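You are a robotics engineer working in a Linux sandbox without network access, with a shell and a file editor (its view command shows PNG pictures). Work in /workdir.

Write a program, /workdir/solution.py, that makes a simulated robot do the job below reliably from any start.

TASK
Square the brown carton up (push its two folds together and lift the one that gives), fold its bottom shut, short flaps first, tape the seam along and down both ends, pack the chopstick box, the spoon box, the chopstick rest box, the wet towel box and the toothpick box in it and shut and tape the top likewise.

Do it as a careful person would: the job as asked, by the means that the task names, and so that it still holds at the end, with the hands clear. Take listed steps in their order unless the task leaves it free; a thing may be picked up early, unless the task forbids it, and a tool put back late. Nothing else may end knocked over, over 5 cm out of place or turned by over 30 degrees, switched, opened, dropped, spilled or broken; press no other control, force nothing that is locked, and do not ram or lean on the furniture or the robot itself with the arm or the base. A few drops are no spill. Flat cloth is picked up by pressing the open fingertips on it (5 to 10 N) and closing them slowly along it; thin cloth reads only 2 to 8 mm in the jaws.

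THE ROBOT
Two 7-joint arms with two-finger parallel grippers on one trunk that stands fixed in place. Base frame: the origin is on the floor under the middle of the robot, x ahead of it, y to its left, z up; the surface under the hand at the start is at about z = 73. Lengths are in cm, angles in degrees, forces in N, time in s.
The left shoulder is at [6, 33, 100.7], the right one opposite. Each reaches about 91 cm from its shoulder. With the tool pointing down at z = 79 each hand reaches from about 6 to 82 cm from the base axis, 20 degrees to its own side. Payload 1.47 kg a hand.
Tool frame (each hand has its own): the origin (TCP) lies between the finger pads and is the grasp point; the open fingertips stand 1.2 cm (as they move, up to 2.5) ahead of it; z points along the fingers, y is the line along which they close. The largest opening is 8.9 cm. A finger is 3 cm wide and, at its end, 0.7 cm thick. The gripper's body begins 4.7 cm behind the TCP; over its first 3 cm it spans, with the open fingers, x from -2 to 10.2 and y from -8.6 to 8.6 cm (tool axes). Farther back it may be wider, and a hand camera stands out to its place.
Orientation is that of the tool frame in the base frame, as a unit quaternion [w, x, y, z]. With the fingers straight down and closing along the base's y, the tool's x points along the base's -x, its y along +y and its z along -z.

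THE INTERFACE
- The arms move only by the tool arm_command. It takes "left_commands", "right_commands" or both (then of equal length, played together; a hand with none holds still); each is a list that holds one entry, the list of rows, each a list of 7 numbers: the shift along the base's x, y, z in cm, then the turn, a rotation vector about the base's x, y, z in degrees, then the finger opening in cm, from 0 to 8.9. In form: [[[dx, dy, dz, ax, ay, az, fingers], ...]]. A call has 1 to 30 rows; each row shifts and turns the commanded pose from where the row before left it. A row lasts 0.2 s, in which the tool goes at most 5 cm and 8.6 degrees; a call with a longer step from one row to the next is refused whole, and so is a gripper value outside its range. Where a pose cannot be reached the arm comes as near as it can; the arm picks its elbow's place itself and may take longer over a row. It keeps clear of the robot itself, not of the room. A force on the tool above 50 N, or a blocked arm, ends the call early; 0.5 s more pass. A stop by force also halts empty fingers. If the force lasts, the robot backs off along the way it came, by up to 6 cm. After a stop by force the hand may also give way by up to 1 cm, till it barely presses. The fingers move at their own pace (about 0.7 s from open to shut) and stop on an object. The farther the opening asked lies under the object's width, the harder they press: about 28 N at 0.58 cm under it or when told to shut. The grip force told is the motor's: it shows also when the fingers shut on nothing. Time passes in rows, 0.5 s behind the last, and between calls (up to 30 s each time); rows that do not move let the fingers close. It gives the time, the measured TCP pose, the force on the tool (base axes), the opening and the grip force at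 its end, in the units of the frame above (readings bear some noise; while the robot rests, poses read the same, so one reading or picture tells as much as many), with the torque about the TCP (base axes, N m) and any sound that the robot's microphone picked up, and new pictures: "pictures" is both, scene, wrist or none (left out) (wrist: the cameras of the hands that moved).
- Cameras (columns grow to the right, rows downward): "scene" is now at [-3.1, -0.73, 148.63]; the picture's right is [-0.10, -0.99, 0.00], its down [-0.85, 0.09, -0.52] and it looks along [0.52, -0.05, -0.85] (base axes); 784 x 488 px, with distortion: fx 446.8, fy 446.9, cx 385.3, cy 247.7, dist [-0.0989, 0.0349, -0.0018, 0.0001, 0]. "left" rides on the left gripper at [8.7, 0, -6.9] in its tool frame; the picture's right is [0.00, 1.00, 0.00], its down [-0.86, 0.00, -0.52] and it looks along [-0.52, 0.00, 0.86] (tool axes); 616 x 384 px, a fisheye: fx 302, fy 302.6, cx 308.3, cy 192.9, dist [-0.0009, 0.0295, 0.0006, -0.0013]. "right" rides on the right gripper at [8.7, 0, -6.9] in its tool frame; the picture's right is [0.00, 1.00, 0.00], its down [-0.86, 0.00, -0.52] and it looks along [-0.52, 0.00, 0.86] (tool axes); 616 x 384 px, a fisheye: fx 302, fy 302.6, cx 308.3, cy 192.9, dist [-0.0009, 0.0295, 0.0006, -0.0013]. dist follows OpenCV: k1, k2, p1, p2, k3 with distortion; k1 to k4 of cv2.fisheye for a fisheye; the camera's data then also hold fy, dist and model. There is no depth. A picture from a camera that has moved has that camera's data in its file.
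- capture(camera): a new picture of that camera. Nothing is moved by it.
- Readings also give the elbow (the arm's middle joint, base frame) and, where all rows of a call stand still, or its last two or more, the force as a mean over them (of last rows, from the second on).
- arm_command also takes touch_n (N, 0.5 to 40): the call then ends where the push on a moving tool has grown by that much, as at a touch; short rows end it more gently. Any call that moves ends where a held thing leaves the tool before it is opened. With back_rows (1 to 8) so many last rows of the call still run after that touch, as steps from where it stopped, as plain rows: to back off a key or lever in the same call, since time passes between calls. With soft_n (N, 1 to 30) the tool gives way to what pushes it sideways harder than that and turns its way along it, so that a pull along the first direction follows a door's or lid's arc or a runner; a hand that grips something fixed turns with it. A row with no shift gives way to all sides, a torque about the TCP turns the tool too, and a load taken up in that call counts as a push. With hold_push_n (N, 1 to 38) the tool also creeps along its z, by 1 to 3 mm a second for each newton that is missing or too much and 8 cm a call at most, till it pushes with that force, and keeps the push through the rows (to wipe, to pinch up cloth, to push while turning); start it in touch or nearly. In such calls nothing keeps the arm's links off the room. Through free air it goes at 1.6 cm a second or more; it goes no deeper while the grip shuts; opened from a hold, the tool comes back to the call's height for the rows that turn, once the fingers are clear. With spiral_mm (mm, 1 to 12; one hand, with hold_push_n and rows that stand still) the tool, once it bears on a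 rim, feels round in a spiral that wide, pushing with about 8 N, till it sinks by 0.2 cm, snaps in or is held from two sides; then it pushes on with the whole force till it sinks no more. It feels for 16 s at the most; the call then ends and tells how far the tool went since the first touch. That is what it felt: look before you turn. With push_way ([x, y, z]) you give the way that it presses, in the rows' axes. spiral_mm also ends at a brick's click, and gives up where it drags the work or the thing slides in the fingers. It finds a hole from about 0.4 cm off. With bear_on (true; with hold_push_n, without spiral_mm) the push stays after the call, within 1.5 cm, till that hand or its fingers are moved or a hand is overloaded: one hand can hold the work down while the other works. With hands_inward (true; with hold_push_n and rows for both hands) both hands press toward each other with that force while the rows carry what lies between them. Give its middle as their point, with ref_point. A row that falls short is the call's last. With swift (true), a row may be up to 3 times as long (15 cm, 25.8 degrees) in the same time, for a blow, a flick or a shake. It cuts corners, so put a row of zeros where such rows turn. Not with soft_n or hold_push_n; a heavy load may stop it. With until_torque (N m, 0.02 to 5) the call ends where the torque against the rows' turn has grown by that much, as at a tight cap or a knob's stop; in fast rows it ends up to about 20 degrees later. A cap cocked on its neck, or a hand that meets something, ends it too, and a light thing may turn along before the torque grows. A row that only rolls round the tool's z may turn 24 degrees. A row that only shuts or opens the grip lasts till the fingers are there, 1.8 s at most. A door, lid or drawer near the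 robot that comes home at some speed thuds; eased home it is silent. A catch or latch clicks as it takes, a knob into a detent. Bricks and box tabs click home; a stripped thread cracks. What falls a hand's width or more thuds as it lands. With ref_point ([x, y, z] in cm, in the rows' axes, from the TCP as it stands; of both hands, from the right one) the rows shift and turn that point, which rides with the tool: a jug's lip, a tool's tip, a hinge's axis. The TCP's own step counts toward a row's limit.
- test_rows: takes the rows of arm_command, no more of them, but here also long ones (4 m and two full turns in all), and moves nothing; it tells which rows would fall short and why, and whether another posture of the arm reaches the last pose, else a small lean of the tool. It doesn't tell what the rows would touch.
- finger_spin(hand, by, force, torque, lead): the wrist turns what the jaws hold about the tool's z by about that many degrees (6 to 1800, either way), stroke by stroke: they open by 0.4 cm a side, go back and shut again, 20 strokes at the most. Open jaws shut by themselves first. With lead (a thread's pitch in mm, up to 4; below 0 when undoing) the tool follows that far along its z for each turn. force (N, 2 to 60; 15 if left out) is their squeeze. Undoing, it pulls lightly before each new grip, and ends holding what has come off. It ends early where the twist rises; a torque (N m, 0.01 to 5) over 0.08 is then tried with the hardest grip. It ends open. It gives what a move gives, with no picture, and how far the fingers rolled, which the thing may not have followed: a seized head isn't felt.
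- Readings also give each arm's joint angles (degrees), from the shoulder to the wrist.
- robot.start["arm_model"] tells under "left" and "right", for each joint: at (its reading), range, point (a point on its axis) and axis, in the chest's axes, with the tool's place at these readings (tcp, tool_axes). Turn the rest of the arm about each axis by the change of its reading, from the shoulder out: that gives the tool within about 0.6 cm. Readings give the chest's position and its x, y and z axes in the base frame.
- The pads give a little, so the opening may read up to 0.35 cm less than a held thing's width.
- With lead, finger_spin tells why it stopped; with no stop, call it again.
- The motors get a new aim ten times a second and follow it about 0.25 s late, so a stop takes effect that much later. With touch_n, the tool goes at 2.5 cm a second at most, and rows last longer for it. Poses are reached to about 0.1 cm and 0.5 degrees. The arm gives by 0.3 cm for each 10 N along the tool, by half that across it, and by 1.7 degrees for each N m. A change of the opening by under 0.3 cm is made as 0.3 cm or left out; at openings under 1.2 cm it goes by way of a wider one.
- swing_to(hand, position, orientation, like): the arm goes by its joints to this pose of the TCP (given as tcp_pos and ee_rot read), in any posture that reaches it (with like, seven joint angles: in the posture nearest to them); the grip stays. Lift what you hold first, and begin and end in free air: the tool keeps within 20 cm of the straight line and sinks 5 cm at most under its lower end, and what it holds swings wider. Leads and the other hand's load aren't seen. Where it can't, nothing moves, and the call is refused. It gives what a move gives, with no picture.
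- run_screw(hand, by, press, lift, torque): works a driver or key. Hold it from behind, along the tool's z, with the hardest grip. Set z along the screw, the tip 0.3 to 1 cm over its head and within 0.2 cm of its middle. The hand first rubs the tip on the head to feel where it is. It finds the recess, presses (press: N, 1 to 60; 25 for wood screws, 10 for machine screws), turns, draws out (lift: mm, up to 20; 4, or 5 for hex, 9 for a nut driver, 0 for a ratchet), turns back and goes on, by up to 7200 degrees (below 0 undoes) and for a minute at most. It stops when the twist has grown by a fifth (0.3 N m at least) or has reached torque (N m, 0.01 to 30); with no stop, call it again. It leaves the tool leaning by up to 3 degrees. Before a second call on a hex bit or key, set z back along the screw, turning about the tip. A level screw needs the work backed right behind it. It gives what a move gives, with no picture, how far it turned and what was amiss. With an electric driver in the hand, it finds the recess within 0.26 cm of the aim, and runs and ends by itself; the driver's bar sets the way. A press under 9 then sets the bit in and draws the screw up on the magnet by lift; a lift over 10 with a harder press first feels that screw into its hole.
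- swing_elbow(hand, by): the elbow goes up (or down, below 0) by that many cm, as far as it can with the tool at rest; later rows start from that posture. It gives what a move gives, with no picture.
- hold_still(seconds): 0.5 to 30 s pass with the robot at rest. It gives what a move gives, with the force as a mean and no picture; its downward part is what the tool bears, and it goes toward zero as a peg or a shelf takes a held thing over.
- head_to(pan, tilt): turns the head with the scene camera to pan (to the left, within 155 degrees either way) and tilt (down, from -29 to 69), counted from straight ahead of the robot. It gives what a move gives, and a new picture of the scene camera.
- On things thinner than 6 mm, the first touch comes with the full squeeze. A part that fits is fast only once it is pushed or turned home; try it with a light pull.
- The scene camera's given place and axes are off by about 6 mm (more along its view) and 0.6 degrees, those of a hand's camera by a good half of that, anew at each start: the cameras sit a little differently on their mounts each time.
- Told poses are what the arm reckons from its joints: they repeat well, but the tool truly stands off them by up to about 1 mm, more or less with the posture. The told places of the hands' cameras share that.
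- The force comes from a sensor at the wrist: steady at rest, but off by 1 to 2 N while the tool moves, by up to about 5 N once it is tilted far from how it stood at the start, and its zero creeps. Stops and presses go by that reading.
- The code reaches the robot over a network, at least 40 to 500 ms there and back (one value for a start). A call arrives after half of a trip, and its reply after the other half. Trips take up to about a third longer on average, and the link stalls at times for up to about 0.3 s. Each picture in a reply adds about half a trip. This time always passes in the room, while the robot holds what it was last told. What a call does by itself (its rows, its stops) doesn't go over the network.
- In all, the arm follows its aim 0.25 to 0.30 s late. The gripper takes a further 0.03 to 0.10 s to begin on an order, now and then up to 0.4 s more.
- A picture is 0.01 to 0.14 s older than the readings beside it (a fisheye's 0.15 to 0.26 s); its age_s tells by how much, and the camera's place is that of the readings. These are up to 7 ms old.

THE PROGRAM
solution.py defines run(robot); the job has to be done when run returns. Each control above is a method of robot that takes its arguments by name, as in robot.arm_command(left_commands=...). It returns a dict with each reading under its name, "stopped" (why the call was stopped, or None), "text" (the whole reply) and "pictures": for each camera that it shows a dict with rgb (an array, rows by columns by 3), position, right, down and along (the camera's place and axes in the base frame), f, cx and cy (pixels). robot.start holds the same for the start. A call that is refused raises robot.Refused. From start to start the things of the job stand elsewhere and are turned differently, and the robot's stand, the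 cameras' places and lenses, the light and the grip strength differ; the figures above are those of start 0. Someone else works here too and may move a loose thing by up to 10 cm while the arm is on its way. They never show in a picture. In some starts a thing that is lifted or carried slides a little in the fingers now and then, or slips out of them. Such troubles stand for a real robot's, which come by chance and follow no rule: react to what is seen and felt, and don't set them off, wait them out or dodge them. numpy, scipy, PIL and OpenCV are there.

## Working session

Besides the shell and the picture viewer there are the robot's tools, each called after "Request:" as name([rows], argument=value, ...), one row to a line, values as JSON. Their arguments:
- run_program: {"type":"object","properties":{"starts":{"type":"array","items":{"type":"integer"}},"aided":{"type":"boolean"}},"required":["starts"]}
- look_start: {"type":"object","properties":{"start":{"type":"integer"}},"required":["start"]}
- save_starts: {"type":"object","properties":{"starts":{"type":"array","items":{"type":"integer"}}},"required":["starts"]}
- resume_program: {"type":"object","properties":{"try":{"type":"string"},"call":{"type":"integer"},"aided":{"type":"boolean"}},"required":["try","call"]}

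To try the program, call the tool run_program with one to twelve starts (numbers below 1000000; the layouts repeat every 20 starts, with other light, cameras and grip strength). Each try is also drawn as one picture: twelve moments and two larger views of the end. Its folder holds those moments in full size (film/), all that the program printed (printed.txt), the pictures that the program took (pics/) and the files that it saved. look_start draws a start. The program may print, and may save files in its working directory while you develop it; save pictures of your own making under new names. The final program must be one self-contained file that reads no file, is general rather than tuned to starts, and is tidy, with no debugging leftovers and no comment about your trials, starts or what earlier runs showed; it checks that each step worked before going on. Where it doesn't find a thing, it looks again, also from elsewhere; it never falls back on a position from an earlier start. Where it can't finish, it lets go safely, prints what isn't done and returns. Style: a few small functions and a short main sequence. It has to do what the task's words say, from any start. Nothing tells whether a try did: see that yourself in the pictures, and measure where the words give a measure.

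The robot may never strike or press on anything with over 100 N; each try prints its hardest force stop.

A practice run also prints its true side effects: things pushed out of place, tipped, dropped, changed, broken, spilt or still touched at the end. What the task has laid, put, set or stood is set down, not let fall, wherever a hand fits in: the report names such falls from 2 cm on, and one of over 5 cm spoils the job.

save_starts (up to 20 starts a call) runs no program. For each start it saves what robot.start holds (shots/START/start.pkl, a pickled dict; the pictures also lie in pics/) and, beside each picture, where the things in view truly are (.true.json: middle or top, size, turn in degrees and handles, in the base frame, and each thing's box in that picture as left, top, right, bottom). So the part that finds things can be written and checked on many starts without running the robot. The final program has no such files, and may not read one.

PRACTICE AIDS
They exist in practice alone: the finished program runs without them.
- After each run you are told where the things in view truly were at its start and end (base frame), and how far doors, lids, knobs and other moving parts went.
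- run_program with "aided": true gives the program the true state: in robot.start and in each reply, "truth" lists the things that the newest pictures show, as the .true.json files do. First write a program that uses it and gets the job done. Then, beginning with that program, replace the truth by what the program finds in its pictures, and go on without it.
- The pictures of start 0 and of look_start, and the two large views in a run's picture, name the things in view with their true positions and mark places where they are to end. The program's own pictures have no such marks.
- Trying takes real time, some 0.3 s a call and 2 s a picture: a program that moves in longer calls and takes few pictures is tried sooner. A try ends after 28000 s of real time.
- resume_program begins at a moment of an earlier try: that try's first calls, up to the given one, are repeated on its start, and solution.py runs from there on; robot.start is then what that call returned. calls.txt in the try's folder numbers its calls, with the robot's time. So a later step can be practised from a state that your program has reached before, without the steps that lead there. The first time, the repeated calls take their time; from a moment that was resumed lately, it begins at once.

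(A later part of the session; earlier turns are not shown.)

Request:
run_program(starts=[157,160,162,163,164,165,166,169,171,178,179,181])

```text
start 157: the program ran to its end; ended at 1054 s after 521 calls; force stops 0; side effects: none; picture: runs/063_start157/film.png
truly, at the start (base frame, cm): brown carton middle [39.5, 13.5, 74.0], turned -90.0 degrees; chopstick box middle [40.0, -38.0, 75.3], turned 0.0 degrees; brown carton inside top [35.0, 13.5, 82.6], turned -90.0 degrees; spoon box middle [23.6, 41.2, 75.6], turned -90.0 degrees; chopstick rest box middle [36.2, 36.0, 75.3], turned -93.0 degrees; wet towel box middle [44.2, 36.5, 75.6], turned -89.0 degrees; toothpick box middle [56.7, 39.7, 75.4], turned 39.0 degrees; brown carton back top flap middle [48.9, -3.5, 75.0], turned to 0.0 degrees (shut 90.0, open 0.0); carton leaflet middle [73.3, 7.9, 86.3], turned -95.0 degrees; brown carton back wall middle [39.5, -3.5, 75.0], turned to 178.0 degrees (shut 90.0, open 0.0); brown carton front top flap middle [48.9, 13.5, 74.0], turned to 0.0 degrees (shut 90.0, open 0.0); teal prep board middle [40.0, 4.0, 73.4], turned -90.0 degrees; brown carton left top flap middle [48.5, 17.0, 74.7], turned to 0.0 degrees (shut 90.0, open 0.0); brown carton left wall middle [39.5, 17.0, 74.7], turned to 2.0 degrees (shut 90.0, open 0.0); brown carton back bottom flap middle [30.1, -3.5, 75.0], turned to 0.0 degrees (shut 90.0, open 0.0); brown carton left bottom flap middle [30.5, 17.0, 74.7], turned to 0.0 degrees (shut 90.0, open 0.0)
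truly, at the end (base frame, cm): brown carton middle [56.3, 0.1, 79.0], turned -90.0 degrees; brown carton left top flap middle [47.6, 8.0, 83.7], turned to 90.0 degrees (shut 90.0, open 0.0); brown carton right top flap middle [47.6, -7.8, 83.7], turned to 90.0 degrees (shut 90.0, open 0.0); brown carton back top flap middle [43.3, 0.1, 84.1], turned to 90.3 degrees (shut 90.0, open 0.0); brown carton left wall middle [47.6, 12.3, 79.0], turned to 89.9 degrees (shut 90.0, open 0.0); brown carton right wall middle [47.6, -12.1, 79.0], turned to 89.9 degrees (shut 90.0, open 0.0); red tape gun middle [40.5, -25.2, 76.7], turned 1.0 degrees
truly, parts that move: brown carton back top flap turns from 90 (shut) to 0 (open) degrees: 0 at the start, -1.7 to 90.3 on the way, 90.3 at the end; brown carton back wall turns from 90 (shut) to 0 (open) degrees: 178 at the start, 45 to 178 on the way, 90.1 at the end; brown carton front top flap turns from 90 (shut) to 0 (open) degrees: 0 at the start, -1.9 to 90.3 on the way, 90.2 at the end; brown carton left top flap turns from 90 (shut) to 0 (open) degrees: 0 at the start, 0 to 97.3 on the way, 90 at the end; brown carton left wall turns from 90 (shut) to 0 (open) degrees: 2 at the start, 2 to 135 on the way, 89.9 at the end; brown carton back bottom flap turns from 90 (shut) to 0 (open) degrees: 0 at the start, 0 to 90.3 on the way, 90 at the end; brown carton left bottom flap turns from 90 (shut) to 0 (open) degrees: 0 at the start, 0 to 98.2 on the way, 89.7 at the end; brown carton right wall turns from 90 (shut) to 0 (open) degrees: 2 at the start, 2 to 93.7 on the way, 89.9 at the end
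pack: stopped in row 4 (left hand): the held thing left the tool; the commanded pose is now the measured one
The carton is packed and taped.

start 160: the program ran to its end; ended at 1040 s after 512 calls; force stops 0; side effects: none; picture: runs/063_start160/film.png
truly, at the start (base frame, cm): brown carton middle [43.6, 10.5, 74.0], turned -90.0 degrees; chopstick box middle [47.3, -44.6, 75.3], turned 166.0 degrees; brown carton inside top [39.1, 10.6, 82.6], turned -90.0 degrees; spoon box middle [32.3, 33.6, 75.6], turned -88.0 degrees; chopstick rest box middle [40.3, 33.1, 75.3], turned -93.0 degrees; wet towel box middle [48.4, 36.7, 75.6], turned 74.0 degrees; toothpick box middle [59.9, 30.8, 75.4], turned -14.0 degrees; brown carton back wall middle [43.5, -6.4, 75.0], turned to 178.0 degrees (shut 90.0, open 0.0); brown carton back top flap middle [52.9, -6.5, 75.0], turned to 0.0 degrees (shut 90.0, open 0.0); teal prep board middle [44.1, 1.0, 73.4], turned -90.0 degrees; brown carton back bottom flap middle [34.2, -6.4, 75.0], turned to 0.0 degrees (shut 90.0, open 0.0); brown carton front top flap middle [53.0, 10.5, 74.0], turned to 0.0 degrees (shut 90.0, open 0.0); brown carton left wall middle [43.6, 14.1, 74.7], turned to 2.0 degrees (shut 90.0, open 0.0); brown carton left top flap middle [52.6, 14.0, 74.7], turned to 0.0 degrees (shut 90.0, open 0.0); brown carton left bottom flap middle [34.6, 14.1, 74.7], turned to 0.0 degrees (shut 90.0, open 0.0); brown carton front bottom flap middle [34.2, 10.6, 74.0], turned to 0.0 degrees (shut 90.0, open 0.0)
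truly, at the end (base frame, cm): brown carton middle [60.9, -0.2, 79.0], turned -91.0 degrees; brown carton right top flap middle [52.1, -7.9, 83.7], turned to 90.0 degrees (shut 90.0, open 0.0); brown carton left top flap middle [52.4, 7.8, 83.7], turned to 90.0 degrees (shut 90.0, open 0.0); brown carton back top flap middle [47.9, 0.1, 84.1], turned to 90.3 degrees (shut 90.0, open 0.0)
truly, parts that move: brown carton back wall turns from 90 (shut) to 0 (open) degrees: 178 at the start, 45 to 178 on the way, 90 at the end; brown carton back top flap turns from 90 (shut) to 0 (open) degrees: 0 at the start, -1.4 to 90.3 on the way, 90.3 at the end; brown carton back bottom flap turns from 90 (shut) to 0 (open) degrees: 0 at the start, -1.5 to 90.3 on the way, 90 at the end; brown carton front top flap turns from 90 (shut) to 0 (open) degrees: 0 at the start, -1.8 to 90.3 on the way, 90.2 at the end; brown carton left wall turns from 90 (shut) to 0 (open) degrees: 2 at the start, 2 to 135 on the way, 90 at the end; brown carton left top flap turns from 90 (shut) to 0 (open) degrees: 0 at the start, 0 to 97.9 on the way, 90 at the end; brown carton left bottom flap turns from 90 (shut) to 0 (open) degrees: 0 at the start, 0 to 96.4 on the way, 89.7 at the end; brown carton front bottom flap turns from 90 (shut) to 0 (open) degrees: 0 at the start, -1.5 to 90.3 on the way, 90 at the end
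The carton is packed and taped.

start 162: the program ran to its end; ended at 1027 s after 510 calls; force stops 0; side effects: none; picture: runs/063_start162/film.png
truly, at the start (base frame, cm): brown carton middle [43.9, 4.3, 74.0], turned -89.0 degrees; chopstick box middle [45.4, -47.2, 75.3], turned 1.0 degrees; brown carton inside top [39.4, 4.2, 82.6], turned -89.0 degrees; spoon box middle [33.0, 26.3, 75.6], turned -92.0 degrees; chopstick rest box middle [40.5, 27.8, 75.3], turned -86.0 degrees; wet towel box middle [48.2, 27.4, 75.6], turned -88.0 degrees; toothpick box middle [59.4, 29.4, 75.4], turned 145.0 degrees; brown carton back wall middle [44.2, -12.7, 75.0], turned to 178.0 degrees (shut 90.0, open 0.0); brown carton back top flap middle [53.6, -12.5, 75.0], turned to 0.0 degrees (shut 90.0, open 0.0); brown carton back bottom flap middle [34.8, -12.9, 75.0], turned to 0.0 degrees (shut 90.0, open 0.0); teal prep board middle [44.6, -5.2, 73.4], turned -89.0 degrees; brown carton front top flap middle [53.3, 4.5, 74.0], turned to 0.0 degrees (shut 90.0, open 0.0); brown carton left wall middle [43.8, 7.8, 74.7], turned to 2.0 degrees (shut 90.0, open 0.0); brown carton front bottom flap middle [34.5, 4.1, 74.0], turned to 0.0 degrees (shut 90.0, open 0.0); red tape gun middle [45.0, -34.7, 76.7], turned 1.0 degrees; brown carton left top flap middle [52.8, 8.0, 74.7], turned to 0.0 degrees (shut 90.0, open 0.0)
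truly, at the end (base frame, cm): brown carton middle [61.8, -1.9, 79.0], turned -92.0 degrees; brown carton right top flap middle [52.9, -9.4, 83.7], turned to 90.0 degrees (shut 90.0, open 0.0); brown carton left top flap middle [53.5, 6.3, 83.7], turned to 90.0 degrees (shut 90.0, open 0.0); brown carton back top flap middle [48.8, -1.4, 84.1], turned to 90.3 degrees (shut 90.0, open 0.0); brown carton right wall middle [52.7, -13.7, 79.0], turned to 89.9 degrees (shut 90.0, open 0.0)
truly, parts that move: brown carton back wall turns from 90 (shut) to 0 (open) degrees: 178 at the start, 45 to 178 on the way, 90.1 at the end; brown carton back top flap turns from 90 (shut) to 0 (open) degrees: 0 at the start, -1.5 to 90.3 on the way, 90.3 at the end; brown carton back bottom flap turns from 90 (shut) to 0 (open) degrees: 0 at the start, -2.8 to 90.3 on the way, 90 at the end; brown carton front top flap turns from 90 (shut) to 0 (open) degrees: 0 at the start, -2 to 90.3 on the way, 90.2 at the end; brown carton left wall turns from 90 (shut) to 0 (open) degrees: 2 at the start, 2 to 135 on the way, 89.9 at the end; brown carton front bottom flap turns from 90 (shut) to 0 (open) degrees: 0 at the start, -3.5 to 90.3 on the way, 90 at the end; brown carton left top flap turns from 90 (shut) to 0 (open) degrees: 0 at the start, 0 to 96.8 on the way, 90 at the end; brown carton right wall turns from 90 (shut) to 0 (open) degrees: 2 at the start, 2 to 93.7 on the way, 89.9 at the end
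The carton is packed and taped.

start 163: the program ran to its end; ended at 1071 s after 511 calls; force stops 0; side effects: none; picture: runs/063_start163/film.png
truly, at the start (base frame, cm): brown carton middle [49.0, 5.4, 74.0], turned -89.0 degrees; chopstick box middle [50.2, -46.1, 75.3], turned 1.0 degrees; brown carton inside top [44.5, 5.3, 82.6], turned -89.0 degrees; spoon box middle [37.3, 28.2, 75.6], turned -87.0 degrees; chopstick rest box middle [45.3, 27.9, 75.3], turned -92.0 degrees; wet towel box middle [54.6, 37.0, 75.6], turned 97.0 degrees; toothpick box middle [64.3, 28.9, 75.4], turned 99.0 degrees; brown carton back bottom flap middle [39.8, -11.7, 75.0], turned to 0.0 degrees (shut 90.0, open 0.0); brown carton left bottom flap middle [39.9, 8.8, 74.7], turned to 0.0 degrees (shut 90.0, open 0.0); brown carton back wall middle [49.2, -11.6, 75.0], turned to 178.0 degrees (shut 90.0, open 0.0); brown carton left wall middle [48.9, 8.9, 74.7], turned to 2.0 degrees (shut 90.0, open 0.0); teal prep board middle [49.6, -4.1, 73.4], turned -89.0 degrees; brown carton front bottom flap middle [39.6, 5.3, 74.0], turned to 0.0 degrees (shut 90.0, open 0.0); brown carton back top flap middle [58.6, -11.5, 75.0], turned to 0.0 degrees (shut 90.0, open 0.0); brown carton left top flap middle [57.9, 9.0, 74.7], turned to 0.0 degrees (shut 90.0, open 0.0); red tape gun middle [49.9, -33.6, 76.7], turned 1.0 degrees
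truly, at the end (base frame, cm): brown carton middle [62.3, 0.1, 79.0], turned -91.0 degrees; brown carton right top flap middle [53.5, -7.6, 83.7], turned to 90.0 degrees (shut 90.0, open 0.0); brown carton left top flap middle [53.8, 8.2, 83.7], turned to 90.0 degrees (shut 90.0, open 0.0); brown carton back top flap middle [49.3, 0.4, 84.1], turned to 90.3 degrees (shut 90.0, open 0.0)
truly, parts that move: brown carton back bottom flap turns from 90 (shut) to 0 (open) degrees: 0 at the start, 0 to 90.3 on the way, 90 at the end; brown carton left bottom flap turns from 90 (shut) to 0 (open) degrees: 0 at the start, 0 to 95.3 on the way, 89.7 at the end; brown carton back wall turns from 90 (shut) to 0 (open) degrees: 178 at the start, 45 to 178 on the way, 90.1 at the end; brown carton left wall turns from 90 (shut) to 0 (open) degrees: 2 at the start, 2 to 135 on the way, 89.9 at the end; brown carton front bottom flap turns from 90 (shut) to 0 (open) degrees: 0 at the start, -1 to 90.3 on the way, 90 at the end; brown carton back top flap turns from 90 (shut) to 0 (open) degrees: 0 at the start, -1.5 to 90.3 on the way, 90.3 at the end; brown carton left top flap turns from 90 (shut) to 0 (open) degrees: 0 at the start, 0 to 95.8 on the way, 90 at the end; brown carton right wall turns from 90 (shut) to 0 (open) degrees: 2 at the start, 2 to 93.8 on the way, 89.9 at the end
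The carton is packed and taped.

start 164: the program ran to its end; ended at 1345 s after 592 calls; force stops 0; side effects: none; picture: runs/063_start164/film.png
truly, at the start (base frame, cm): brown carton middle [43.2, 5.5, 74.0], turned -90.0 degrees; chopstick box middle [45.6, -46.4, 75.3], turned 6.0 degrees; brown carton inside top [38.8, 5.5, 82.6], turned -90.0 degrees; spoon box middle [31.1, 26.9, 75.6], turned 97.0 degrees; chopstick rest box middle [45.0, 27.1, 75.3], turned 90.0 degrees; wet towel box middle [48.6, 38.3, 75.6], turned 9.0 degrees; toothpick box middle [62.2, 33.0, 75.3], turned 132.0 degrees; brown carton back wall middle [43.2, -11.5, 75.0], turned to 178.0 degrees (shut 90.0, open 0.0); brown carton back top flap middle [52.6, -11.6, 75.0], turned to 0.0 degrees (shut 90.0, open 0.0); brown carton back bottom flap middle [33.8, -11.5, 75.0], turned to 0.0 degrees (shut 90.0, open 0.0); teal prep board middle [43.7, -4.0, 73.4], turned -90.0 degrees; brown carton front top flap middle [52.6, 5.4, 74.0], turned to 0.0 degrees (shut 90.0, open 0.0); red tape gun middle [43.5, -33.5, 76.7], turned 0.0 degrees; brown carton left wall middle [43.2, 9.0, 74.7], turned to 2.0 degrees (shut 90.0, open 0.0); brown carton front bottom flap middle [33.8, 5.5, 74.0], turned to 0.0 degrees (shut 90.0, open 0.0); brown carton left top flap middle [52.2, 8.9, 74.7], turned to 0.0 degrees (shut 90.0, open 0.0)
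truly, at the end (base frame, cm): brown carton middle [60.3, -0.2, 79.0], turned -91.0 degrees; brown carton right top flap middle [51.6, -8.0, 83.7], turned to 90.0 degrees (shut 90.0, open 0.0); brown carton left top flap middle [51.8, 7.8, 83.7], turned to 90.0 degrees (shut 90.0, open 0.0); brown carton back top flap middle [47.3, -0.1, 84.1], turned to 90.3 degrees (shut 90.0, open 0.0); brown carton right wall middle [51.5, -12.3, 79.0], turned to 89.9 degrees (shut 90.0, open 0.0)
truly, parts that move: brown carton back wall turns from 90 (shut) to 0 (open) degrees: 178 at the start, 45 to 178 on the way, 90.1 at the end; brown carton back top flap turns from 90 (shut) to 0 (open) degrees: 0 at the start, -1.5 to 90.3 on the way, 90.3 at the end; brown carton back bottom flap turns from 90 (shut) to 0 (open) degrees: 0 at the start, -3.1 to 90.3 on the way, 90 at the end; brown carton front top flap turns from 90 (shut) to 0 (open) degrees: 0 at the start, -2.8 to 90.3 on the way, 90.2 at the end; brown carton left wall turns from 90 (shut) to 0 (open) degrees: 2 at the start, 2 to 135 on the way, 89.9 at the end; brown carton front bottom flap turns from 90 (shut) to 0 (open) degrees: 0 at the start, -4.5 to 90.3 on the way, 90 at the end; brown carton left top flap turns from 90 (shut) to 0 (open) degrees: 0 at the start, 0 to 96.2 on the way, 90 at the end; brown carton right wall turns from 90 (shut) to 0 (open) degrees: 2 at the start, 2 to 93.8 on the way, 89.9 at the end
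pack: stopped in row 6 (right hand): the held thing left the tool; the commanded pose is now the measured one
pack: stopped in row 6 (left hand): the held thing left the tool; the commanded pose is now the measured one
pack: stopped in row 5 (left hand): the held thing left the tool; the commanded pose is now the measured one
The carton is packed and taped.

start 165: the program ran to its end; ended at 1044 s after 506 calls; force stops 0; side effects: none; picture: runs/063_start165/film.png
truly, at the start (base frame, cm): brown carton middle [44.4, 13.0, 74.0], turned -89.0 degrees; chopstick box middle [49.6, -40.1, 75.3], turned 171.0 degrees; brown carton inside top [39.9, 12.9, 82.6], turned -89.0 degrees; spoon box middle [32.6, 35.7, 75.6], turned -87.0 degrees; chopstick rest box middle [41.5, 42.2, 75.3], turned -94.0 degrees; wet towel box middle [48.6, 36.1, 75.6], turned -88.0 degrees; toothpick box middle [57.7, 40.8, 75.4], turned 3.0 degrees; brown carton back wall middle [44.8, -4.0, 75.0], turned to 178.0 degrees (shut 90.0, open 0.0); brown carton back top flap middle [54.1, -3.8, 75.0], turned to 0.0 degrees (shut 90.0, open 0.0); teal prep board middle [45.1, 3.5, 73.4], turned -89.0 degrees; brown carton back bottom flap middle [35.4, -4.2, 75.0], turned to 0.0 degrees (shut 90.0, open 0.0); brown carton front top flap middle [53.8, 13.2, 74.0], turned to 0.0 degrees (shut 90.0, open 0.0); brown carton left wall middle [44.3, 16.5, 74.7], turned to 2.0 degrees (shut 90.0, open 0.0); brown carton front bottom flap middle [35.0, 12.8, 74.0], turned to 0.0 degrees (shut 90.0, open 0.0); brown carton left top flap middle [53.3, 16.7, 74.7], turned to 0.0 degrees (shut 90.0, open 0.0); brown carton left bottom flap middle [35.3, 16.3, 74.7],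 turned to 0.0 degrees (shut 90.0, open 0.0)
truly, at the end (base frame, cm): brown carton middle [62.3, -0.1, 79.0], turned -90.0 degrees; brown carton right top flap middle [53.6, -7.9, 83.7], turned to 90.0 degrees (shut 90.0, open 0.0); brown carton left top flap middle [53.7, 7.8, 83.7], turned to 90.0 degrees (shut 90.0, open 0.0); brown carton back top flap middle [49.3, -0.1, 84.1], turned to 90.3 degrees (shut 90.0, open 0.0)
truly, parts that move: brown carton back wall turns from 90 (shut) to 0 (open) degrees: 178 at the start, 45 to 178 on the way, 90.2 at the end; brown carton back top flap turns from 90 (shut) to 0 (open) degrees: 0 at the start, -1.4 to 90.3 on the way, 90.3 at the end; brown carton back bottom flap turns from 90 (shut) to 0 (open) degrees: 0 at the start, 0 to 90.3 on the way, 90 at the end; brown carton front top flap turns from 90 (shut) to 0 (open) degrees: 0 at the start, -3 to 90.3 on the way, 90.2 at the end; brown carton left wall turns from 90 (shut) to 0 (open) degrees: 2 at the start, 2 to 135 on the way, 89.8 at the end; brown carton front bottom flap turns from 90 (shut) to 0 (open) degrees: 0 at the start, -1.7 to 90.3 on the way, 90 at the end; brown carton left top flap turns from 90 (shut) to 0 (open) degrees: 0 at the start, 0 to 96.4 on the way, 90 at the end; brown carton left bottom flap turns from 90 (shut) to 0 (open) degrees: 0 at the start, 0 to 95.6 on the way, 89.7 at the end
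The carton is packed and taped.

start 166: the program ran to its end; ended at 1106 s after 566 calls; force stops 0; side effects: wet towel box was let fall 2 cm into its place; picture: runs/063_start166/film.png
truly, at the start (base frame, cm): brown carton middle [49.4, 21.0, 74.0], turned -90.0 degrees; chopstick box middle [58.1, -32.1, 75.3], turned 169.0 degrees; brown carton inside top [44.9, 21.0, 82.6], turned -90.0 degrees; spoon box middle [34.9, 48.2, 75.6], turned 82.0 degrees; chopstick rest box middle [46.6, 51.3, 75.3], turned -176.0 degrees; wet towel box middle [66.3, 50.3, 75.6], turned 169.0 degrees; toothpick box middle [64.2, 39.1, 75.4], turned -149.0 degrees; brown carton back wall middle [49.3, 4.0, 75.0], turned to 178.0 degrees (shut 90.0, open 0.0); brown carton back bottom flap middle [39.9, 4.1, 75.0], turned to 0.0 degrees (shut 90.0, open 0.0); teal prep board middle [49.8, 11.5, 73.4], turned -90.0 degrees; brown carton back top flap middle [58.7, 4.0, 75.0], turned to 0.0 degrees (shut 90.0, open 0.0); brown carton front bottom flap middle [40.0, 21.1, 74.0], turned to 0.0 degrees (shut 90.0, open 0.0); brown carton left wall middle [49.4, 24.5, 74.7], turned to 2.0 degrees (shut 90.0, open 0.0); red tape gun middle [49.5, -18.0, 76.7], turned 0.0 degrees; brown carton left bottom flap middle [40.4, 24.6, 74.7], turned to 0.0 degrees (shut 90.0, open 0.0); brown carton front top flap middle [58.8, 21.0, 74.0], turned to 0.0 degrees (shut 90.0, open 0.0)
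truly, at the end (base frame, cm): brown carton middle [62.4, 5.3, 79.0], turned -85.0 degrees; wet towel box middle [66.4, 49.7, 75.6], turned 168.0 degrees; brown carton left top flap middle [53.1, 12.4, 83.7], turned to 90.0 degrees (shut 90.0, open 0.0); brown carton back top flap middle [49.4, 4.2, 84.1], turned to 90.3 degrees (shut 90.0, open 0.0); brown carton left wall middle [52.7, 16.7, 79.0], turned to 89.9 degrees (shut 90.0, open 0.0)
truly, parts that move: brown carton back wall turns from 90 (shut) to 0 (open) degrees: 178 at the start, 45 to 178 on the way, 90.1 at the end; brown carton back bottom flap turns from 90 (shut) to 0 (open) degrees: 0 at the start, 0 to 90.3 on the way, 90 at the end; brown carton back top flap turns from 90 (shut) to 0 (open) degrees: 0 at the start, -1.5 to 90.3 on the way, 90.3 at the end; brown carton front bottom flap turns from 90 (shut) to 0 (open) degrees: 0 at the start, 0 to 90.3 on the way, 90 at the end; brown carton left wall turns from 90 (shut) to 0 (open) degrees: 2 at the start, 2 to 135 on the way, 89.9 at the end; brown carton left bottom flap turns from 90 (shut) to 0 (open) degrees: 0 at the start, 0 to 97.9 on the way, 89.7 at the end; brown carton front top flap turns from 90 (shut) to 0 (open) degrees: 0 at the start, -1.9 to 90.3 on the way, 90.2 at the end; brown carton right bottom flap turns from 90 (shut) to 0 (open) degrees: -0 at the start, -0 to 97.4 on the way, 89.7 at the end
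pack: stopped in row 4 (left hand): the held thing left the tool; the commanded pose is now the measured one
pack: the wet towel box is not in the jaws
The carton is packed and taped.

start 169: the program ran to its end; ended at 1163 s after 553 calls; force stops 0; side effects: none; picture: runs/063_start169/film.png
truly, at the start (base frame, cm): brown carton middle [39.9, 9.4, 74.0], turned -91.0 degrees; chopstick box middle [40.9, -45.3, 75.3], turned -178.0 degrees; brown carton inside top [35.5, 9.5, 82.6], turned -91.0 degrees; spoon box middle [27.7, 40.7, 75.6], turned -82.0 degrees; chopstick rest box middle [31.3, 27.6, 75.3], turned -169.0 degrees; wet towel box middle [39.4, 40.8, 75.6], turned 87.0 degrees; toothpick box middle [57.6, 27.8, 75.4], turned -117.0 degrees; brown carton back top flap middle [48.9, -7.8, 75.0], turned to 0.0 degrees (shut 90.0, open 0.0); brown carton back wall middle [39.6, -7.6, 75.0], turned to 178.0 degrees (shut 90.0, open 0.0); teal prep board middle [40.2, -0.1, 73.4], turned -91.0 degrees; brown carton back bottom flap middle [30.2, -7.4, 75.0], turned to 0.0 degrees (shut 90.0, open 0.0); brown carton front top flap middle [49.3, 9.2, 74.0], turned to 0.0 degrees (shut 90.0, open 0.0); brown carton left top flap middle [49.0, 12.7, 74.7], turned to 0.0 degrees (shut 90.0, open 0.0); red tape gun middle [39.4, -29.6, 76.7], turned -1.0 degrees; brown carton left wall middle [40.0, 12.9, 74.7], turned to 2.0 degrees (shut 90.0, open 0.0); carton leaflet middle [74.5, -7.9, 86.3], turned -84.0 degrees
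truly, at the end (base frame, cm): brown carton middle [55.7, 0.1, 79.0], turned -90.0 degrees; brown carton left top flap middle [47.1, 8.0, 83.7], turned to 90.0 degrees (shut 90.0, open 0.0); brown carton right top flap middle [47.0, -7.7, 83.7], turned to 90.0 degrees (shut 90.0, open 0.0); brown carton back top flap middle [42.7, 0.2, 84.1], turned to 90.3 degrees (shut 90.0, open 0.0); brown carton left wall middle [47.1, 12.4, 79.0], turned to 89.9 degrees (shut 90.0, open 0.0); brown carton right wall middle [47.0, -12.0, 79.0], turned to 89.9 degrees (shut 90.0, open 0.0); red tape gun middle [39.8, -29.3, 76.7], turned -1.0 degrees; brown carton front top flap middle [51.4, 0.1, 84.1], turned to 90.2 degrees (shut 90.0, open 0.0)
truly, parts that move: brown carton back top flap turns from 90 (shut) to 0 (open) degrees: 0 at the start, -1.5 to 90.3 on the way, 90.3 at the end; brown carton back wall turns from 90 (shut) to 0 (open) degrees: 178 at the start, 45 to 178 on the way, 90.1 at the end; brown carton back bottom flap turns from 90 (shut) to 0 (open) degrees: 0 at the start, 0 to 90.3 on the way, 90 at the end; brown carton front top flap turns from 90 (shut) to 0 (open) degrees: 0 at the start, -2 to 90.3 on the way, 90.2 at the end; brown carton left top flap turns from 90 (shut) to 0 (open) degrees: 0 at the start, 0 to 98.3 on the way, 90 at the end; brown carton left wall turns from 90 (shut) to 0 (open) degrees: 2 at the start, 2 to 135 on the way, 89.9 at the end; brown carton right wall turns from 90 (shut) to 0 (open) degrees: 2 at the start, 2 to 93.7 on the way, 89.9 at the end; brown carton right bottom flap turns from 90 (shut) to 0 (open) degrees: -0 at the start, -0 to 98 on the way, 89.7 at the end
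pack: stopped in row 8 (right hand): the held thing left the tool; the commanded pose is now the measured one
pack: stopped in row 4 (left hand): the held thing left the tool; the commanded pose is now the measured one
The carton is packed and taped.

start 171: the program ran to its end; ended at 1234 s after 514 calls; force stops 0; side effects: none; picture: runs/063_start171/film.png
truly, at the start (base frame, cm): brown carton middle [40.1, 17.2, 74.0], turned -90.0 degrees; chopstick box middle [40.9, -34.3, 75.3], turned 0.0 degrees; brown carton inside top [35.7, 17.1, 82.6], turned -90.0 degrees; spoon box middle [28.7, 40.1, 75.6], turned -88.0 degrees; chopstick rest box middle [36.7, 39.6, 75.3], turned -93.0 degrees; wet towel box middle [44.7, 40.2, 75.6], turned -89.0 degrees; toothpick box middle [54.7, 41.2, 75.4], turned 71.0 degrees; brown carton back top flap middle [49.6, 0.2, 75.0], turned to 0.0 degrees (shut 90.0, open 0.0); brown carton back wall middle [40.2, 0.2, 75.0], turned to 178.0 degrees (shut 90.0, open 0.0); teal prep board middle [40.7, 7.7, 73.4], turned -90.0 degrees; brown carton front top flap middle [49.5, 17.2, 74.0], turned to 0.0 degrees (shut 90.0, open 0.0); brown carton left top flap middle [49.1, 20.7, 74.7], turned to 0.0 degrees (shut 90.0, open 0.0); brown carton back bottom flap middle [30.8, 0.1, 75.0], turned to 0.0 degrees (shut 90.0, open 0.0); brown carton left wall middle [40.1, 20.7, 74.7], turned to 2.0 degrees (shut 90.0, open 0.0); brown carton front bottom flap middle [30.7, 17.1, 74.0], turned to 0.0 degrees (shut 90.0, open 0.0); brown carton left bottom flap middle [31.1, 20.6, 74.7], turned to 0.0 degrees (shut 90.0, open 0.0)
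truly, at the end (base frame, cm): brown carton middle [58.7, 8.2, 79.0], turned -83.0 degrees; brown carton left top flap middle [49.2, 15.0, 83.7], turned to 90.0 degrees (shut 90.0, open 0.0); brown carton back top flap middle [45.8, 6.7, 84.1], turned to 90.3 degrees (shut 90.0, open 0.0); brown carton left wall middle [48.7, 19.3, 79.0], turned to 89.9 degrees (shut 90.0, open 0.0); brown carton front top flap middle [54.4, 7.7, 84.1], turned to 90.2 degrees (shut 90.0, open 0.0); red tape gun middle [41.4, -21.4, 76.7], turned 1.0 degrees; brown carton back wall middle [41.5, 6.2, 79.0], turned to 90.1 degrees (shut 90.0, open 0.0)
truly, parts that move: brown carton back top flap turns from 90 (shut) to 0 (open) degrees: 0 at the start, -1.4 to 90.3 on the way, 90.3 at the end; brown carton back wall turns from 90 (shut) to 0 (open) degrees: 178 at the start, 45 to 178 on the way, 90.1 at the end; brown carton front top flap turns from 90 (shut) to 0 (open) degrees: 0 at the start, -2.4 to 90.3 on the way, 90.2 at the end; brown carton left top flap turns from 90 (shut) to 0 (open) degrees: 0 at the start, 0 to 98.1 on the way, 90 at the end; brown carton back bottom flap turns from 90 (shut) to 0 (open) degrees: 0 at the start, -1.1 to 90.3 on the way, 90 at the end; brown carton left wall turns from 90 (shut) to 0 (open) degrees: 2 at the start, 2 to 135 on the way, 89.9 at the end; brown carton front bottom flap turns from 90 (shut) to 0 (open) degrees: 0 at the start, -1.6 to 90.3 on the way, 90 at the end; brown carton left bottom flap turns from 90 (shut) to 0 (open) degrees: 0 at the start, 0 to 97.7 on the way, 89.7 at the end
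The carton is packed and taped.

start 178: the program ran to its end; ended at 1200 s after 531 calls; force stops 0; side effects: none; picture: runs/063_start178/film.png
truly, at the start (base frame, cm): brown carton middle [64.4, 13.7, 74.0], turned -90.0 degrees; chopstick box middle [70.1, -42.5, 75.2], turned 5.0 degrees; brown carton inside top [59.9, 13.7, 82.6], turned -90.0 degrees; spoon box middle [53.3, 36.8, 75.6], turned -88.0 degrees; chopstick rest box middle [61.3, 36.2, 75.3], turned -93.0 degrees; wet towel box middle [69.3, 36.6, 75.6], turned -89.0 degrees; toothpick box middle [77.3, 39.0, 75.4], turned 167.0 degrees; brown carton back bottom flap middle [54.9, -3.2, 75.0], turned to 0.0 degrees (shut 90.0, open 0.0); brown carton left bottom flap middle [55.4, 17.2, 74.7], turned to 0.0 degrees (shut 90.0, open 0.0); brown carton back wall middle [64.3, -3.3, 75.0], turned to 178.0 degrees (shut 90.0, open 0.0); brown carton front bottom flap middle [55.0, 13.7, 74.0], turned to 0.0 degrees (shut 90.0, open 0.0); teal prep board middle [64.8, 4.2, 73.4], turned -90.0 degrees; brown carton left wall middle [64.4, 17.2, 74.7], turned to 2.0 degrees (shut 90.0, open 0.0); red tape gun middle [64.5, -25.3, 76.7], turned 0.0 degrees; brown carton back top flap middle [73.7, -3.4, 75.0], turned to 0.0 degrees (shut 90.0, open 0.0); brown carton left top flap middle [73.4, 17.1, 74.7], turned to 0.0 degrees (shut 90.0, open 0.0)
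truly, at the end (base frame, cm): brown carton middle [66.5, 0.0, 79.0], turned -90.0 degrees; brown carton right top flap middle [57.7, -7.8, 83.7], turned to 90.0 degrees (shut 90.0, open 0.0); brown carton left top flap middle [57.9, 7.9, 83.7], turned to 90.0 degrees (shut 90.0, open 0.0)
truly, parts that move: brown carton back bottom flap turns from 90 (shut) to 0 (open) degrees: 0 at the start, 0 to 90.3 on the way, 90 at the end; brown carton left bottom flap turns from 90 (shut) to 0 (open) degrees: 0 at the start, 0 to 96 on the way, 89.7 at the end; brown carton back wall turns from 90 (shut) to 0 (open) degrees: 178 at the start, 45 to 178 on the way, 90.2 at the end; brown carton front bottom flap turns from 90 (shut) to 0 (open) degrees: 0 at the start, -0.8 to 90.3 on the way, 90 at the end; brown carton left wall turns from 90 (shut) to 0 (open) degrees: 2 at the start, 2 to 135 on the way, 89.8 at the end; brown carton back top flap turns from 90 (shut) to 0 (open) degrees: 0 at the start, -1.4 to 90.3 on the way, 90.3 at the end; brown carton left top flap turns from 90 (shut) to 0 (open) degrees: 0 at the start, 0 to 95.9 on the way, 90 at the end; brown carton right wall turns from 90 (shut) to 0 (open) degrees: 2 at the start, 2 to 94.3 on the way, 89.8 at the end
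The carton is packed and taped.

start 179: the program ran to its end; ended at 1037 s after 501 calls; force stops 0; side effects: none; picture: runs/063_start179/film.png
truly, at the start (base frame, cm): brown carton middle [40.1, -3.6, 74.0], turned -90.0 degrees; chopstick box middle [50.4, -51.6, 75.3], turned -10.0 degrees; brown carton inside top [35.6, -3.6, 82.6], turned -90.0 degrees; spoon box middle [28.7, 21.8, 75.6], turned -88.0 degrees; chopstick rest box middle [36.7, 21.3, 75.3], turned -93.0 degrees; wet towel box middle [44.7, 21.8, 75.6], turned -89.0 degrees; toothpick box middle [57.4, 15.8, 75.4], turned -79.0 degrees; brown carton back top flap middle [49.4, -20.6, 75.0], turned to 0.0 degrees (shut 90.0, open 0.0); carton leaflet middle [75.1, -10.9, 86.3], turned -88.0 degrees; red tape gun middle [40.1, -40.2, 76.7], turned 0.0 degrees; brown carton back wall middle [40.0, -20.6, 75.0], turned to 178.0 degrees (shut 90.0, open 0.0); brown carton front top flap middle [49.4, -3.7, 74.0], turned to 0.0 degrees (shut 90.0, open 0.0); teal prep board middle [40.4, -10.7, 73.4], turned -90.0 degrees; brown carton left top flap middle [49.1, -0.1, 74.7], turned to 0.0 degrees (shut 90.0, open 0.0); brown carton back bottom flap middle [30.6, -20.5, 75.0], turned to 0.0 degrees (shut 90.0, open 0.0); brown carton left wall middle [40.1, -0.1, 74.7], turned to 2.0 degrees (shut 90.0, open 0.0)
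truly, at the end (base frame, cm): brown carton middle [57.3, -6.0, 79.0], turned -96.0 degrees; brown carton right top flap middle [47.9, -13.0, 83.7], turned to 90.0 degrees (shut 90.0, open 0.0); brown carton back top flap middle [44.3, -4.7, 84.1], turned to 90.3 degrees (shut 90.0, open 0.0); brown carton right wall middle [47.4, -17.3, 79.0], turned to 89.8 degrees (shut 90.0, open 0.0); brown carton front top flap middle [53.0, -5.6, 84.1], turned to 90.2 degrees (shut 90.0, open 0.0); brown carton left top flap middle [49.5, 2.7, 83.7], turned to 90.0 degrees (shut 90.0, open 0.0); brown carton back wall middle [40.0, -4.3, 79.0], turned to 90.2 degrees (shut 90.0, open 0.0)
truly, parts that move: brown carton back top flap turns from 90 (shut) to 0 (open) degrees: 0 at the start, -1.4 to 90.3 on the way, 90.3 at the end; brown carton back wall turns from 90 (shut) to 0 (open) degrees: 178 at the start, 45 to 178 on the way, 90.2 at the end; brown carton front top flap turns from 90 (shut) to 0 (open) degrees: 0 at the start, -2.7 to 90.3 on the way, 90.2 at the end; brown carton left top flap turns from 90 (shut) to 0 (open) degrees: 0 at the start, 0 to 97.7 on the way, 90 at the end; brown carton back bottom flap turns from 90 (shut) to 0 (open) degrees: 0 at the start, 0 to 90.3 on the way, 90 at the end; brown carton left wall turns from 90 (shut) to 0 (open) degrees: 2 at the start, 2 to 135 on the way, 89.8 at the end; brown carton right wall turns from 90 (shut) to 0 (open) degrees: 2 at the start, 2 to 93.8 on the way, 89.8 at the end; brown carton right bottom flap turns from 90 (shut) to 0 (open) degrees: -0 at the start, -0 to 98.4 on the way, 89.7 at the end
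The carton is packed and taped.

start 181: the program ran to its end; ended at 1125 s after 532 calls; force stops 0; side effects: none; picture: runs/063_start181/film.png
truly, at the start (base frame, cm): brown carton middle [65.5, 10.5, 74.0], turned -90.0 degrees; chopstick box middle [70.1, -44.4, 75.3], turned 146.0 degrees; brown carton inside top [61.0, 10.6, 82.6], turned -90.0 degrees; spoon box middle [54.4, 33.6, 75.6], turned -88.0 degrees; chopstick rest box middle [62.4, 33.0, 75.3], turned -93.0 degrees; wet towel box middle [70.4, 33.5, 75.6], turned -89.0 degrees; toothpick box middle [78.6, 37.1, 75.4], turned -168.0 degrees; brown carton back bottom flap middle [56.0, -6.4, 75.0], turned to 0.0 degrees (shut 90.0, open 0.0); brown carton right bottom flap middle [56.3, -9.9, 74.3], turned to -0.0 degrees (shut 90.0, open 0.0); brown carton back wall middle [65.3, -6.5, 75.0], turned to 178.0 degrees (shut 90.0, open 0.0); brown carton front bottom flap middle [56.1, 10.6, 74.0], turned to 0.0 degrees (shut 90.0, open 0.0); teal prep board middle [65.9, 1.0, 73.4], turned -90.0 degrees; brown carton left bottom flap middle [56.5, 14.1, 74.7], turned to 0.0 degrees (shut 90.0, open 0.0); red tape gun middle [65.5, -28.5, 76.7], turned 0.0 degrees; brown carton back top flap middle [74.7, -6.6, 75.0], turned to 0.0 degrees (shut 90.0, open 0.0); brown carton left wall middle [65.5, 14.0, 74.7], turned to 2.0 degrees (shut 90.0, open 0.0)
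truly, at the end (base frame, cm): brown carton middle [68.8, 0.0, 79.0], turned -90.0 degrees; chopstick box middle [66.5, 0.1, 76.0], turned -90.0 degrees; wet towel box middle [60.3, -4.2, 79.3], turned -90.0 degrees; toothpick box middle [60.7, 6.9, 76.1], turned 90.0 degrees
truly, parts that move: brown carton back bottom flap turns from 90 (shut) to 0 (open) degrees: 0 at the start, -3.2 to 90.3 on the way, 90 at the end; brown carton right bottom flap turns from 90 (shut) to 0 (open) degrees: -0 at the start, -0 to 96.8 on the way, 89.7 at the end; brown carton back wall turns from 90 (shut) to 0 (open) degrees: 178 at the start, 45 to 178 on the way, 90.2 at the end; brown carton front bottom flap turns from 90 (shut) to 0 (open) degrees: 0 at the start, -4.1 to 90.3 on the way, 90 at the end; brown carton left bottom flap turns from 90 (shut) to 0 (open) degrees: 0 at the start, 0 to 95.6 on the way, 89.7 at the end; brown carton back top flap turns from 90 (shut) to 0 (open) degrees: 0 at the start, -1.4 to 90.3 on the way, 52.2 at the end; brown carton left wall turns from 90 (shut) to 0 (open) degrees: 2 at the start, 2 to 135 on the way, 89.8 at the end; brown carton right wall turns from 90 (shut) to 0 (open) degrees: 2 at the start, 2 to 93.7 on the way, 89.8 at the end
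pack: stopped in row 4 (left hand): the held thing left the tool; the commanded pose is now the measured one
seal: stopped in row 3 (right hand): the held thing left the tool; the commanded pose is now the measured one
seal: the right hand cannot reach its work
seal: the right hand cannot reach its work
seal: the right hand cannot reach its work
seal: the right hand cannot reach its work
seal: the right hand cannot reach its work
seal: the right hand cannot reach its work
seal: the right hand cannot reach its work
Stopped, as seal failed 8 times. Not done: taping the top and putting the gun back
```

```bash
cd /workdir; cat dev/pack.py; ls runs/063_start166/pics | grep png | tr '\n' ' '; echo; ls runs/063_start181/pics | grep png | tail -42| tr '\n' ' '
```

```text
# Packing

class Passage:
    """The waypoints by which a hand brings a box into its slot in the open carton."""

    def __init__(self, hand, box, slot, pose):
        self.hand, self.slot, self.pose = hand, slot, pose
        length, self.width, self.height = size(box)
        self.hold, self.aside = .7 if length > 20 else self.height - 1.8, min(0, 5 - abs(slot.along))
        self.turn, middle, low = 90 if slot.along <= 0 else -90, -slot.along / 2, 8 if length > 10 else 10
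        stages = [(26, 1.2, 25), (20, 1.2, 25), (12, .1, 25)] if length > 20 else [(22, middle), (low + 1, middle)]
        self.entry = [self.inside(*stage) for stage in stages] + [self.inside(low)]

    def holding(self, underside, axes, opening):
        return tips(underside + Z * self.hold, axes, self.width, x=self.aside)[:2] + (opening,)

    def grip(self, spot, up, opening=0):
        """So far above the box where it lies; the hand leans if that is very near or far."""
        outward = (spot.place - SHOULDER[self.hand]) * [1, 1, 0]
        lean = np.interp(np.linalg.norm(outward), [17, 25, 68, 84], [-14, 0, 0, 38])
        axes = rot(np.cross(outward, Z), lean) @ frame(-Z, rot(Z, spot.yaw)[:, 0])
        return self.holding(spot.place - unit(outward) * lean * max(0, up - 6) / 20 + Z * up, axes, opening)

    def inside(self, up, shift=0, pitch=0, opening=0):
        """So far above the board in the slot, shifted along it."""
        place = self.pose.place + rot(Z, self.pose.yaw) @ vec(self.slot.across, self.slot.along + shift, up)
        return self.holding(place, rot(Z, self.pose.yaw + self.turn) @ frame(-Z, X) @ rot(Y, pitch), opening)

    def pusher(self, across, up):
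        """The shut fingers beside the box, leaning away from the nearer wall."""
        place = self.pose.place + rot(Z, self.pose.yaw) @ vec(across, self.slot.along, self.slot.floor + up)
        return tips(place, rot(Z, self.pose.yaw) @ frame(X * across - Z * 15, Y * self.turn), 0, x=self.aside)

    def carry(self, spot):
        above, heading = self.grip(spot, 23), rot(Z, (spot.yaw + self.pose.yaw + self.turn) / 2)
        return [self.grip(spot, 6), above, ((above[0] + self.entry[0][0]) / 2, heading @ frame(-Z, X), 0), self.entry[0]]

    def whole(self, spot):
        return [viewpoints(self.hand, spot)[0], self.grip(spot, 0), *self.carry(spot), self.inside(self.slot.floor)]


def straddle(body, hand, grip, width):
    """Lower the jaws round a box; where they meet a neighbour, spread them and try narrower. Tell whether they got down."""
    place, axes, _ = grip
    for spare, aside in ((1.8, 0), (1, 0), (.8, .4), (.8, -.4), (1, 0)):
        down = place + axes[:, 1] * aside, axes, width + spare
        body.go(hand, *[shifted(down, Z * (body.aim[hand][0][2] + .5 - place[2]))] * 3)
        dbg(body, 'straddle', spare, aside)
        if not body.go(hand, down, step=.6, touch_n=4):
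            return True
        body.grip(hand, width + 3.6)
    return False


def make_room(body, hand, spot, pose):
    """Push a box lengthwise away from its neighbours, if possible toward the free place beside the carton."""
    along, axes = rot(Z, spot.yaw)[:, 0], body.aim[hand][1]
    for way in sorted((along, -along), key=lambda way: way @ (spot.place - pose.place - Y * 26 * SIDE[hand])):
        behind = tips(spot.place - way * (size(spot.thing)[0] / 2 + 2.5) + Z * 1.2, axes, 0)
        body.nudge(hand, Z * 5)
        if not body.go(hand, *[shifted(behind, Z * 5)] * 3, behind, step=.6, touch_n=4):
            body.nudge(hand, way * 7, step=.6, touch_n=10)
            dbg(body, 'room')
            return


def reach_for(body, way, spot):
    """Bring the open jaws round a box, from the side that suits the arm and keeps its camera off the carton; return its pose."""
    def cost(spot):
        camera = np.abs(spot.place + rot(Z, spot.yaw)[:, 0] * 10 - way.pose.place)
        return body.plan(way.hand, way.whole(spot))[0] + 50 * (camera[0] < 13 and camera[1] < 16)

    spot = min(spot, spot._replace(yaw=spot.yaw % 360 - 180), key=cost)
    body.prepare(way.hand, way.whole(spot))
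    spot = approach(body, way.hand, spot, lambda spot: [way.grip(spot, up, way.width + 1.8) for up in (16, 5.5)])
    if not straddle(body, way.hand, way.grip(spot, 0), way.width):
        make_room(body, way.hand, spot, way.pose)
        raise Trouble(f'something was in the way of the {spot.thing.name}')
    return spot


def lower(body, way):
    """Lower the held box till it rests, at the lowest place nearby if it catches; tell how far above its floor that is."""
    hand, slot, top = way.hand, way.slot, way.entry[-1][0][2]

    def settle(*waypoints):
        body.go(hand, *waypoints, step=.5, turn=3, touch_n=4, holding=True)
        dbg(body, 'set down', body.aim[hand][0][2] - way.inside(slot.floor)[0][2])
        return body.aim[hand][0][2] - way.inside(slot.floor)[0][2]

    def retry(offset):
        body.nudge(hand, Z * (top - body.aim[hand][0][2]), step=1, holding=True)
        return settle(*[shifted(waypoint, rot(Z, way.pose.yaw) @ (*offset, 0)) for waypoint in (way.entry[-1], way.inside(-.5))])

    excess = {(0, 0): settle(*way.entry[1:], way.inside(-.5))}
    if excess[0, 0] < 2 or body.aim[hand][0][2] > top + .3:
        return excess[0, 0]
    for offset in ((0, -1.2), (0, 1.2), (-1 - slot.across, 0), (1 - slot.across, 0)):
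        excess[offset] = retry(offset)
        if excess[offset] < 2:
            return excess[offset]
    return retry(min(excess, key=excess.get))


def push_aside(body, way):
    """Push the box that has just been set down to its long wall, by its upper edge so as to stay clear of its neighbour."""
    behind, end = way.slot.across - way.slot.wall * (1.5 + way.width / 2), way.slot.wall * (8 - way.width)
    places = [(behind, 1.5)] * 3 + [(behind, -.8), (end, -.8), (0, 1)]
    body.go(way.hand, *[way.pusher(across, way.height + up) for across, up in places], step=.7)
    dbg(body, 'pushed')


def stow(body, way, spot):
    """Set a box down lengthwise in the carton, or back where it was if it does not go in; tell whether it did."""
    hand, slot, spot = way.hand, way.slot, reach_for(body, way, spot)
    try:
        require(way.height - .6 < body.grip(hand, 0) < way.width + .6, f'the {spot.thing.name} is not in the jaws')
        dbg(body, 'grip')
        body.go(hand, way.grip(spot, 4), step=1, holding=True)
        body.go(hand, *way.carry(spot), step=3, holding=True)
        dbg(body, 'box', spot.thing.name, hand)
        excess = lower(body, way)
        if not .3 - slot.floor < excess < min(4.6, 9.8 - way.height - slot.floor):
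            out = [waypoint for waypoint in way.entry[::-1] if waypoint[0][2] > body.aim[hand][0][2]]
            body.go(hand, *out, *way.carry(spot)[::-1], step=3, holding=True)
            body.go(hand, way.grip(spot, -1), step=.5, touch_n=4)
            return False
    finally:
        body.grip(hand, way.width + .7)
    body.nudge(hand, Z * 3.4, step=1)
    if slot.wall and excess < 1.5:
        push_aside(body, way)
    body.go(hand, way.inside(23, -slot.along / 2, opening=body.aim[hand][2]))
    dbg(body, 'box', spot.thing.name, hand)
    body.retire(hand)
    return True


def pack(body, box, slots, guess, board, areas):
    """Bring a box into one of two slots, unless it has slipped in; areas notes how much of its colour showed inside each time."""
    pose = measure(body, guess)
    areas.append(showing(body.seen['right'], box.colour, pose._replace(thing=carton(16, 5, 23))).sum())
    dbg(body, 'area', box.name, areas)
    if areas[-1] < areas[0] + 10:
        spot = find(body, board._replace(thing=box), .5, HANDS, span=(24, 58), turns=range(-90, 90, 6))
        if not stow(body, Passage('left' if spot.place[1] > pose.place[1] else 'right', box, slots[0], pose), spot):
            slots.reverse()
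            raise Trouble(f'the {box.name} does not go in')
000_left.png 000_right.png 000_scene.png 002_scene.png 003_scene.png 008_right.png 011_right.png 016_right.png 020_scene.png 025_right.png 031_scene.png 068_scene.png 069_scene.png 073_right.png 080_scene.png 092_scene.png 096_right.png 102_right.png 108_scene.png 140_scene.png 141_scene.png 145_right.png 157_scene.png 161_right.png 166_right.png 170_right.png 173_right.png 175_scene.png 181_right.png 188_right.png 236_scene.png 237_scene.png 241_right.png 247_left.png 249_right.png 251_scene.png 255_right.png 260_scene.png 270_scene.png 274_right.png 279_scene.png 289_scene.png 293_right.png 295_scene.png 299_right.png 301_scene.png 315_scene.png 319_right.png 321_scene.png 325_left.png 328_left.png 330_scene.png 344_scene.png 348_right.png 350_scene.png 354_left.png 356_scene.png 359_left.png 361_scene.png 373_scene.png 377_right.png 379_scene.png 383_left.png 388_left.png 390_scene.png 397_scene.png 401_right.png 403_scene.png 407_left.png 412_right.png 417_right.png 420_right.png 423_right.png 425_scene.png 431_scene.png 435_right.png 440_right.png 442_scene.png 446_right.png 448_scene.png 452_left.png 454_scene.png 466_scene.png 470_right.png 475_scene.png 502_scene.png 503_scene.png 507_right.png 517_scene.png 521_right.png 526_right.png 529_right.png 532_right.png 534_scene.png 540_right.png 546_right.png 589_scene.png 590_scene.png 594_right.png 600_left.png 602_right.png 
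381_scene.png 385_left.png 388_left.png 390_scene.png 393_left.png 396_left.png 399_left.png 401_scene.png 414_scene.png 418_right.png 421_right.png 423_scene.png 427_left.png 432_left.png 434_scene.png 446_scene.png 450_right.png 453_right.png 455_scene.png 459_left.png 462_left.png 464_scene.png 476_scene.png 480_right.png 483_right.png 488_scene.png 516_scene.png 517_scene.png 521_right.png 531_scene.png 535_right.png 540_right.png 543_right.png 545_scene.png 551_right.png 558_scene.png 560_scene.png 562_scene.png 564_scene.png 566_scene.png 568_scene.png 570_scene.png 
```

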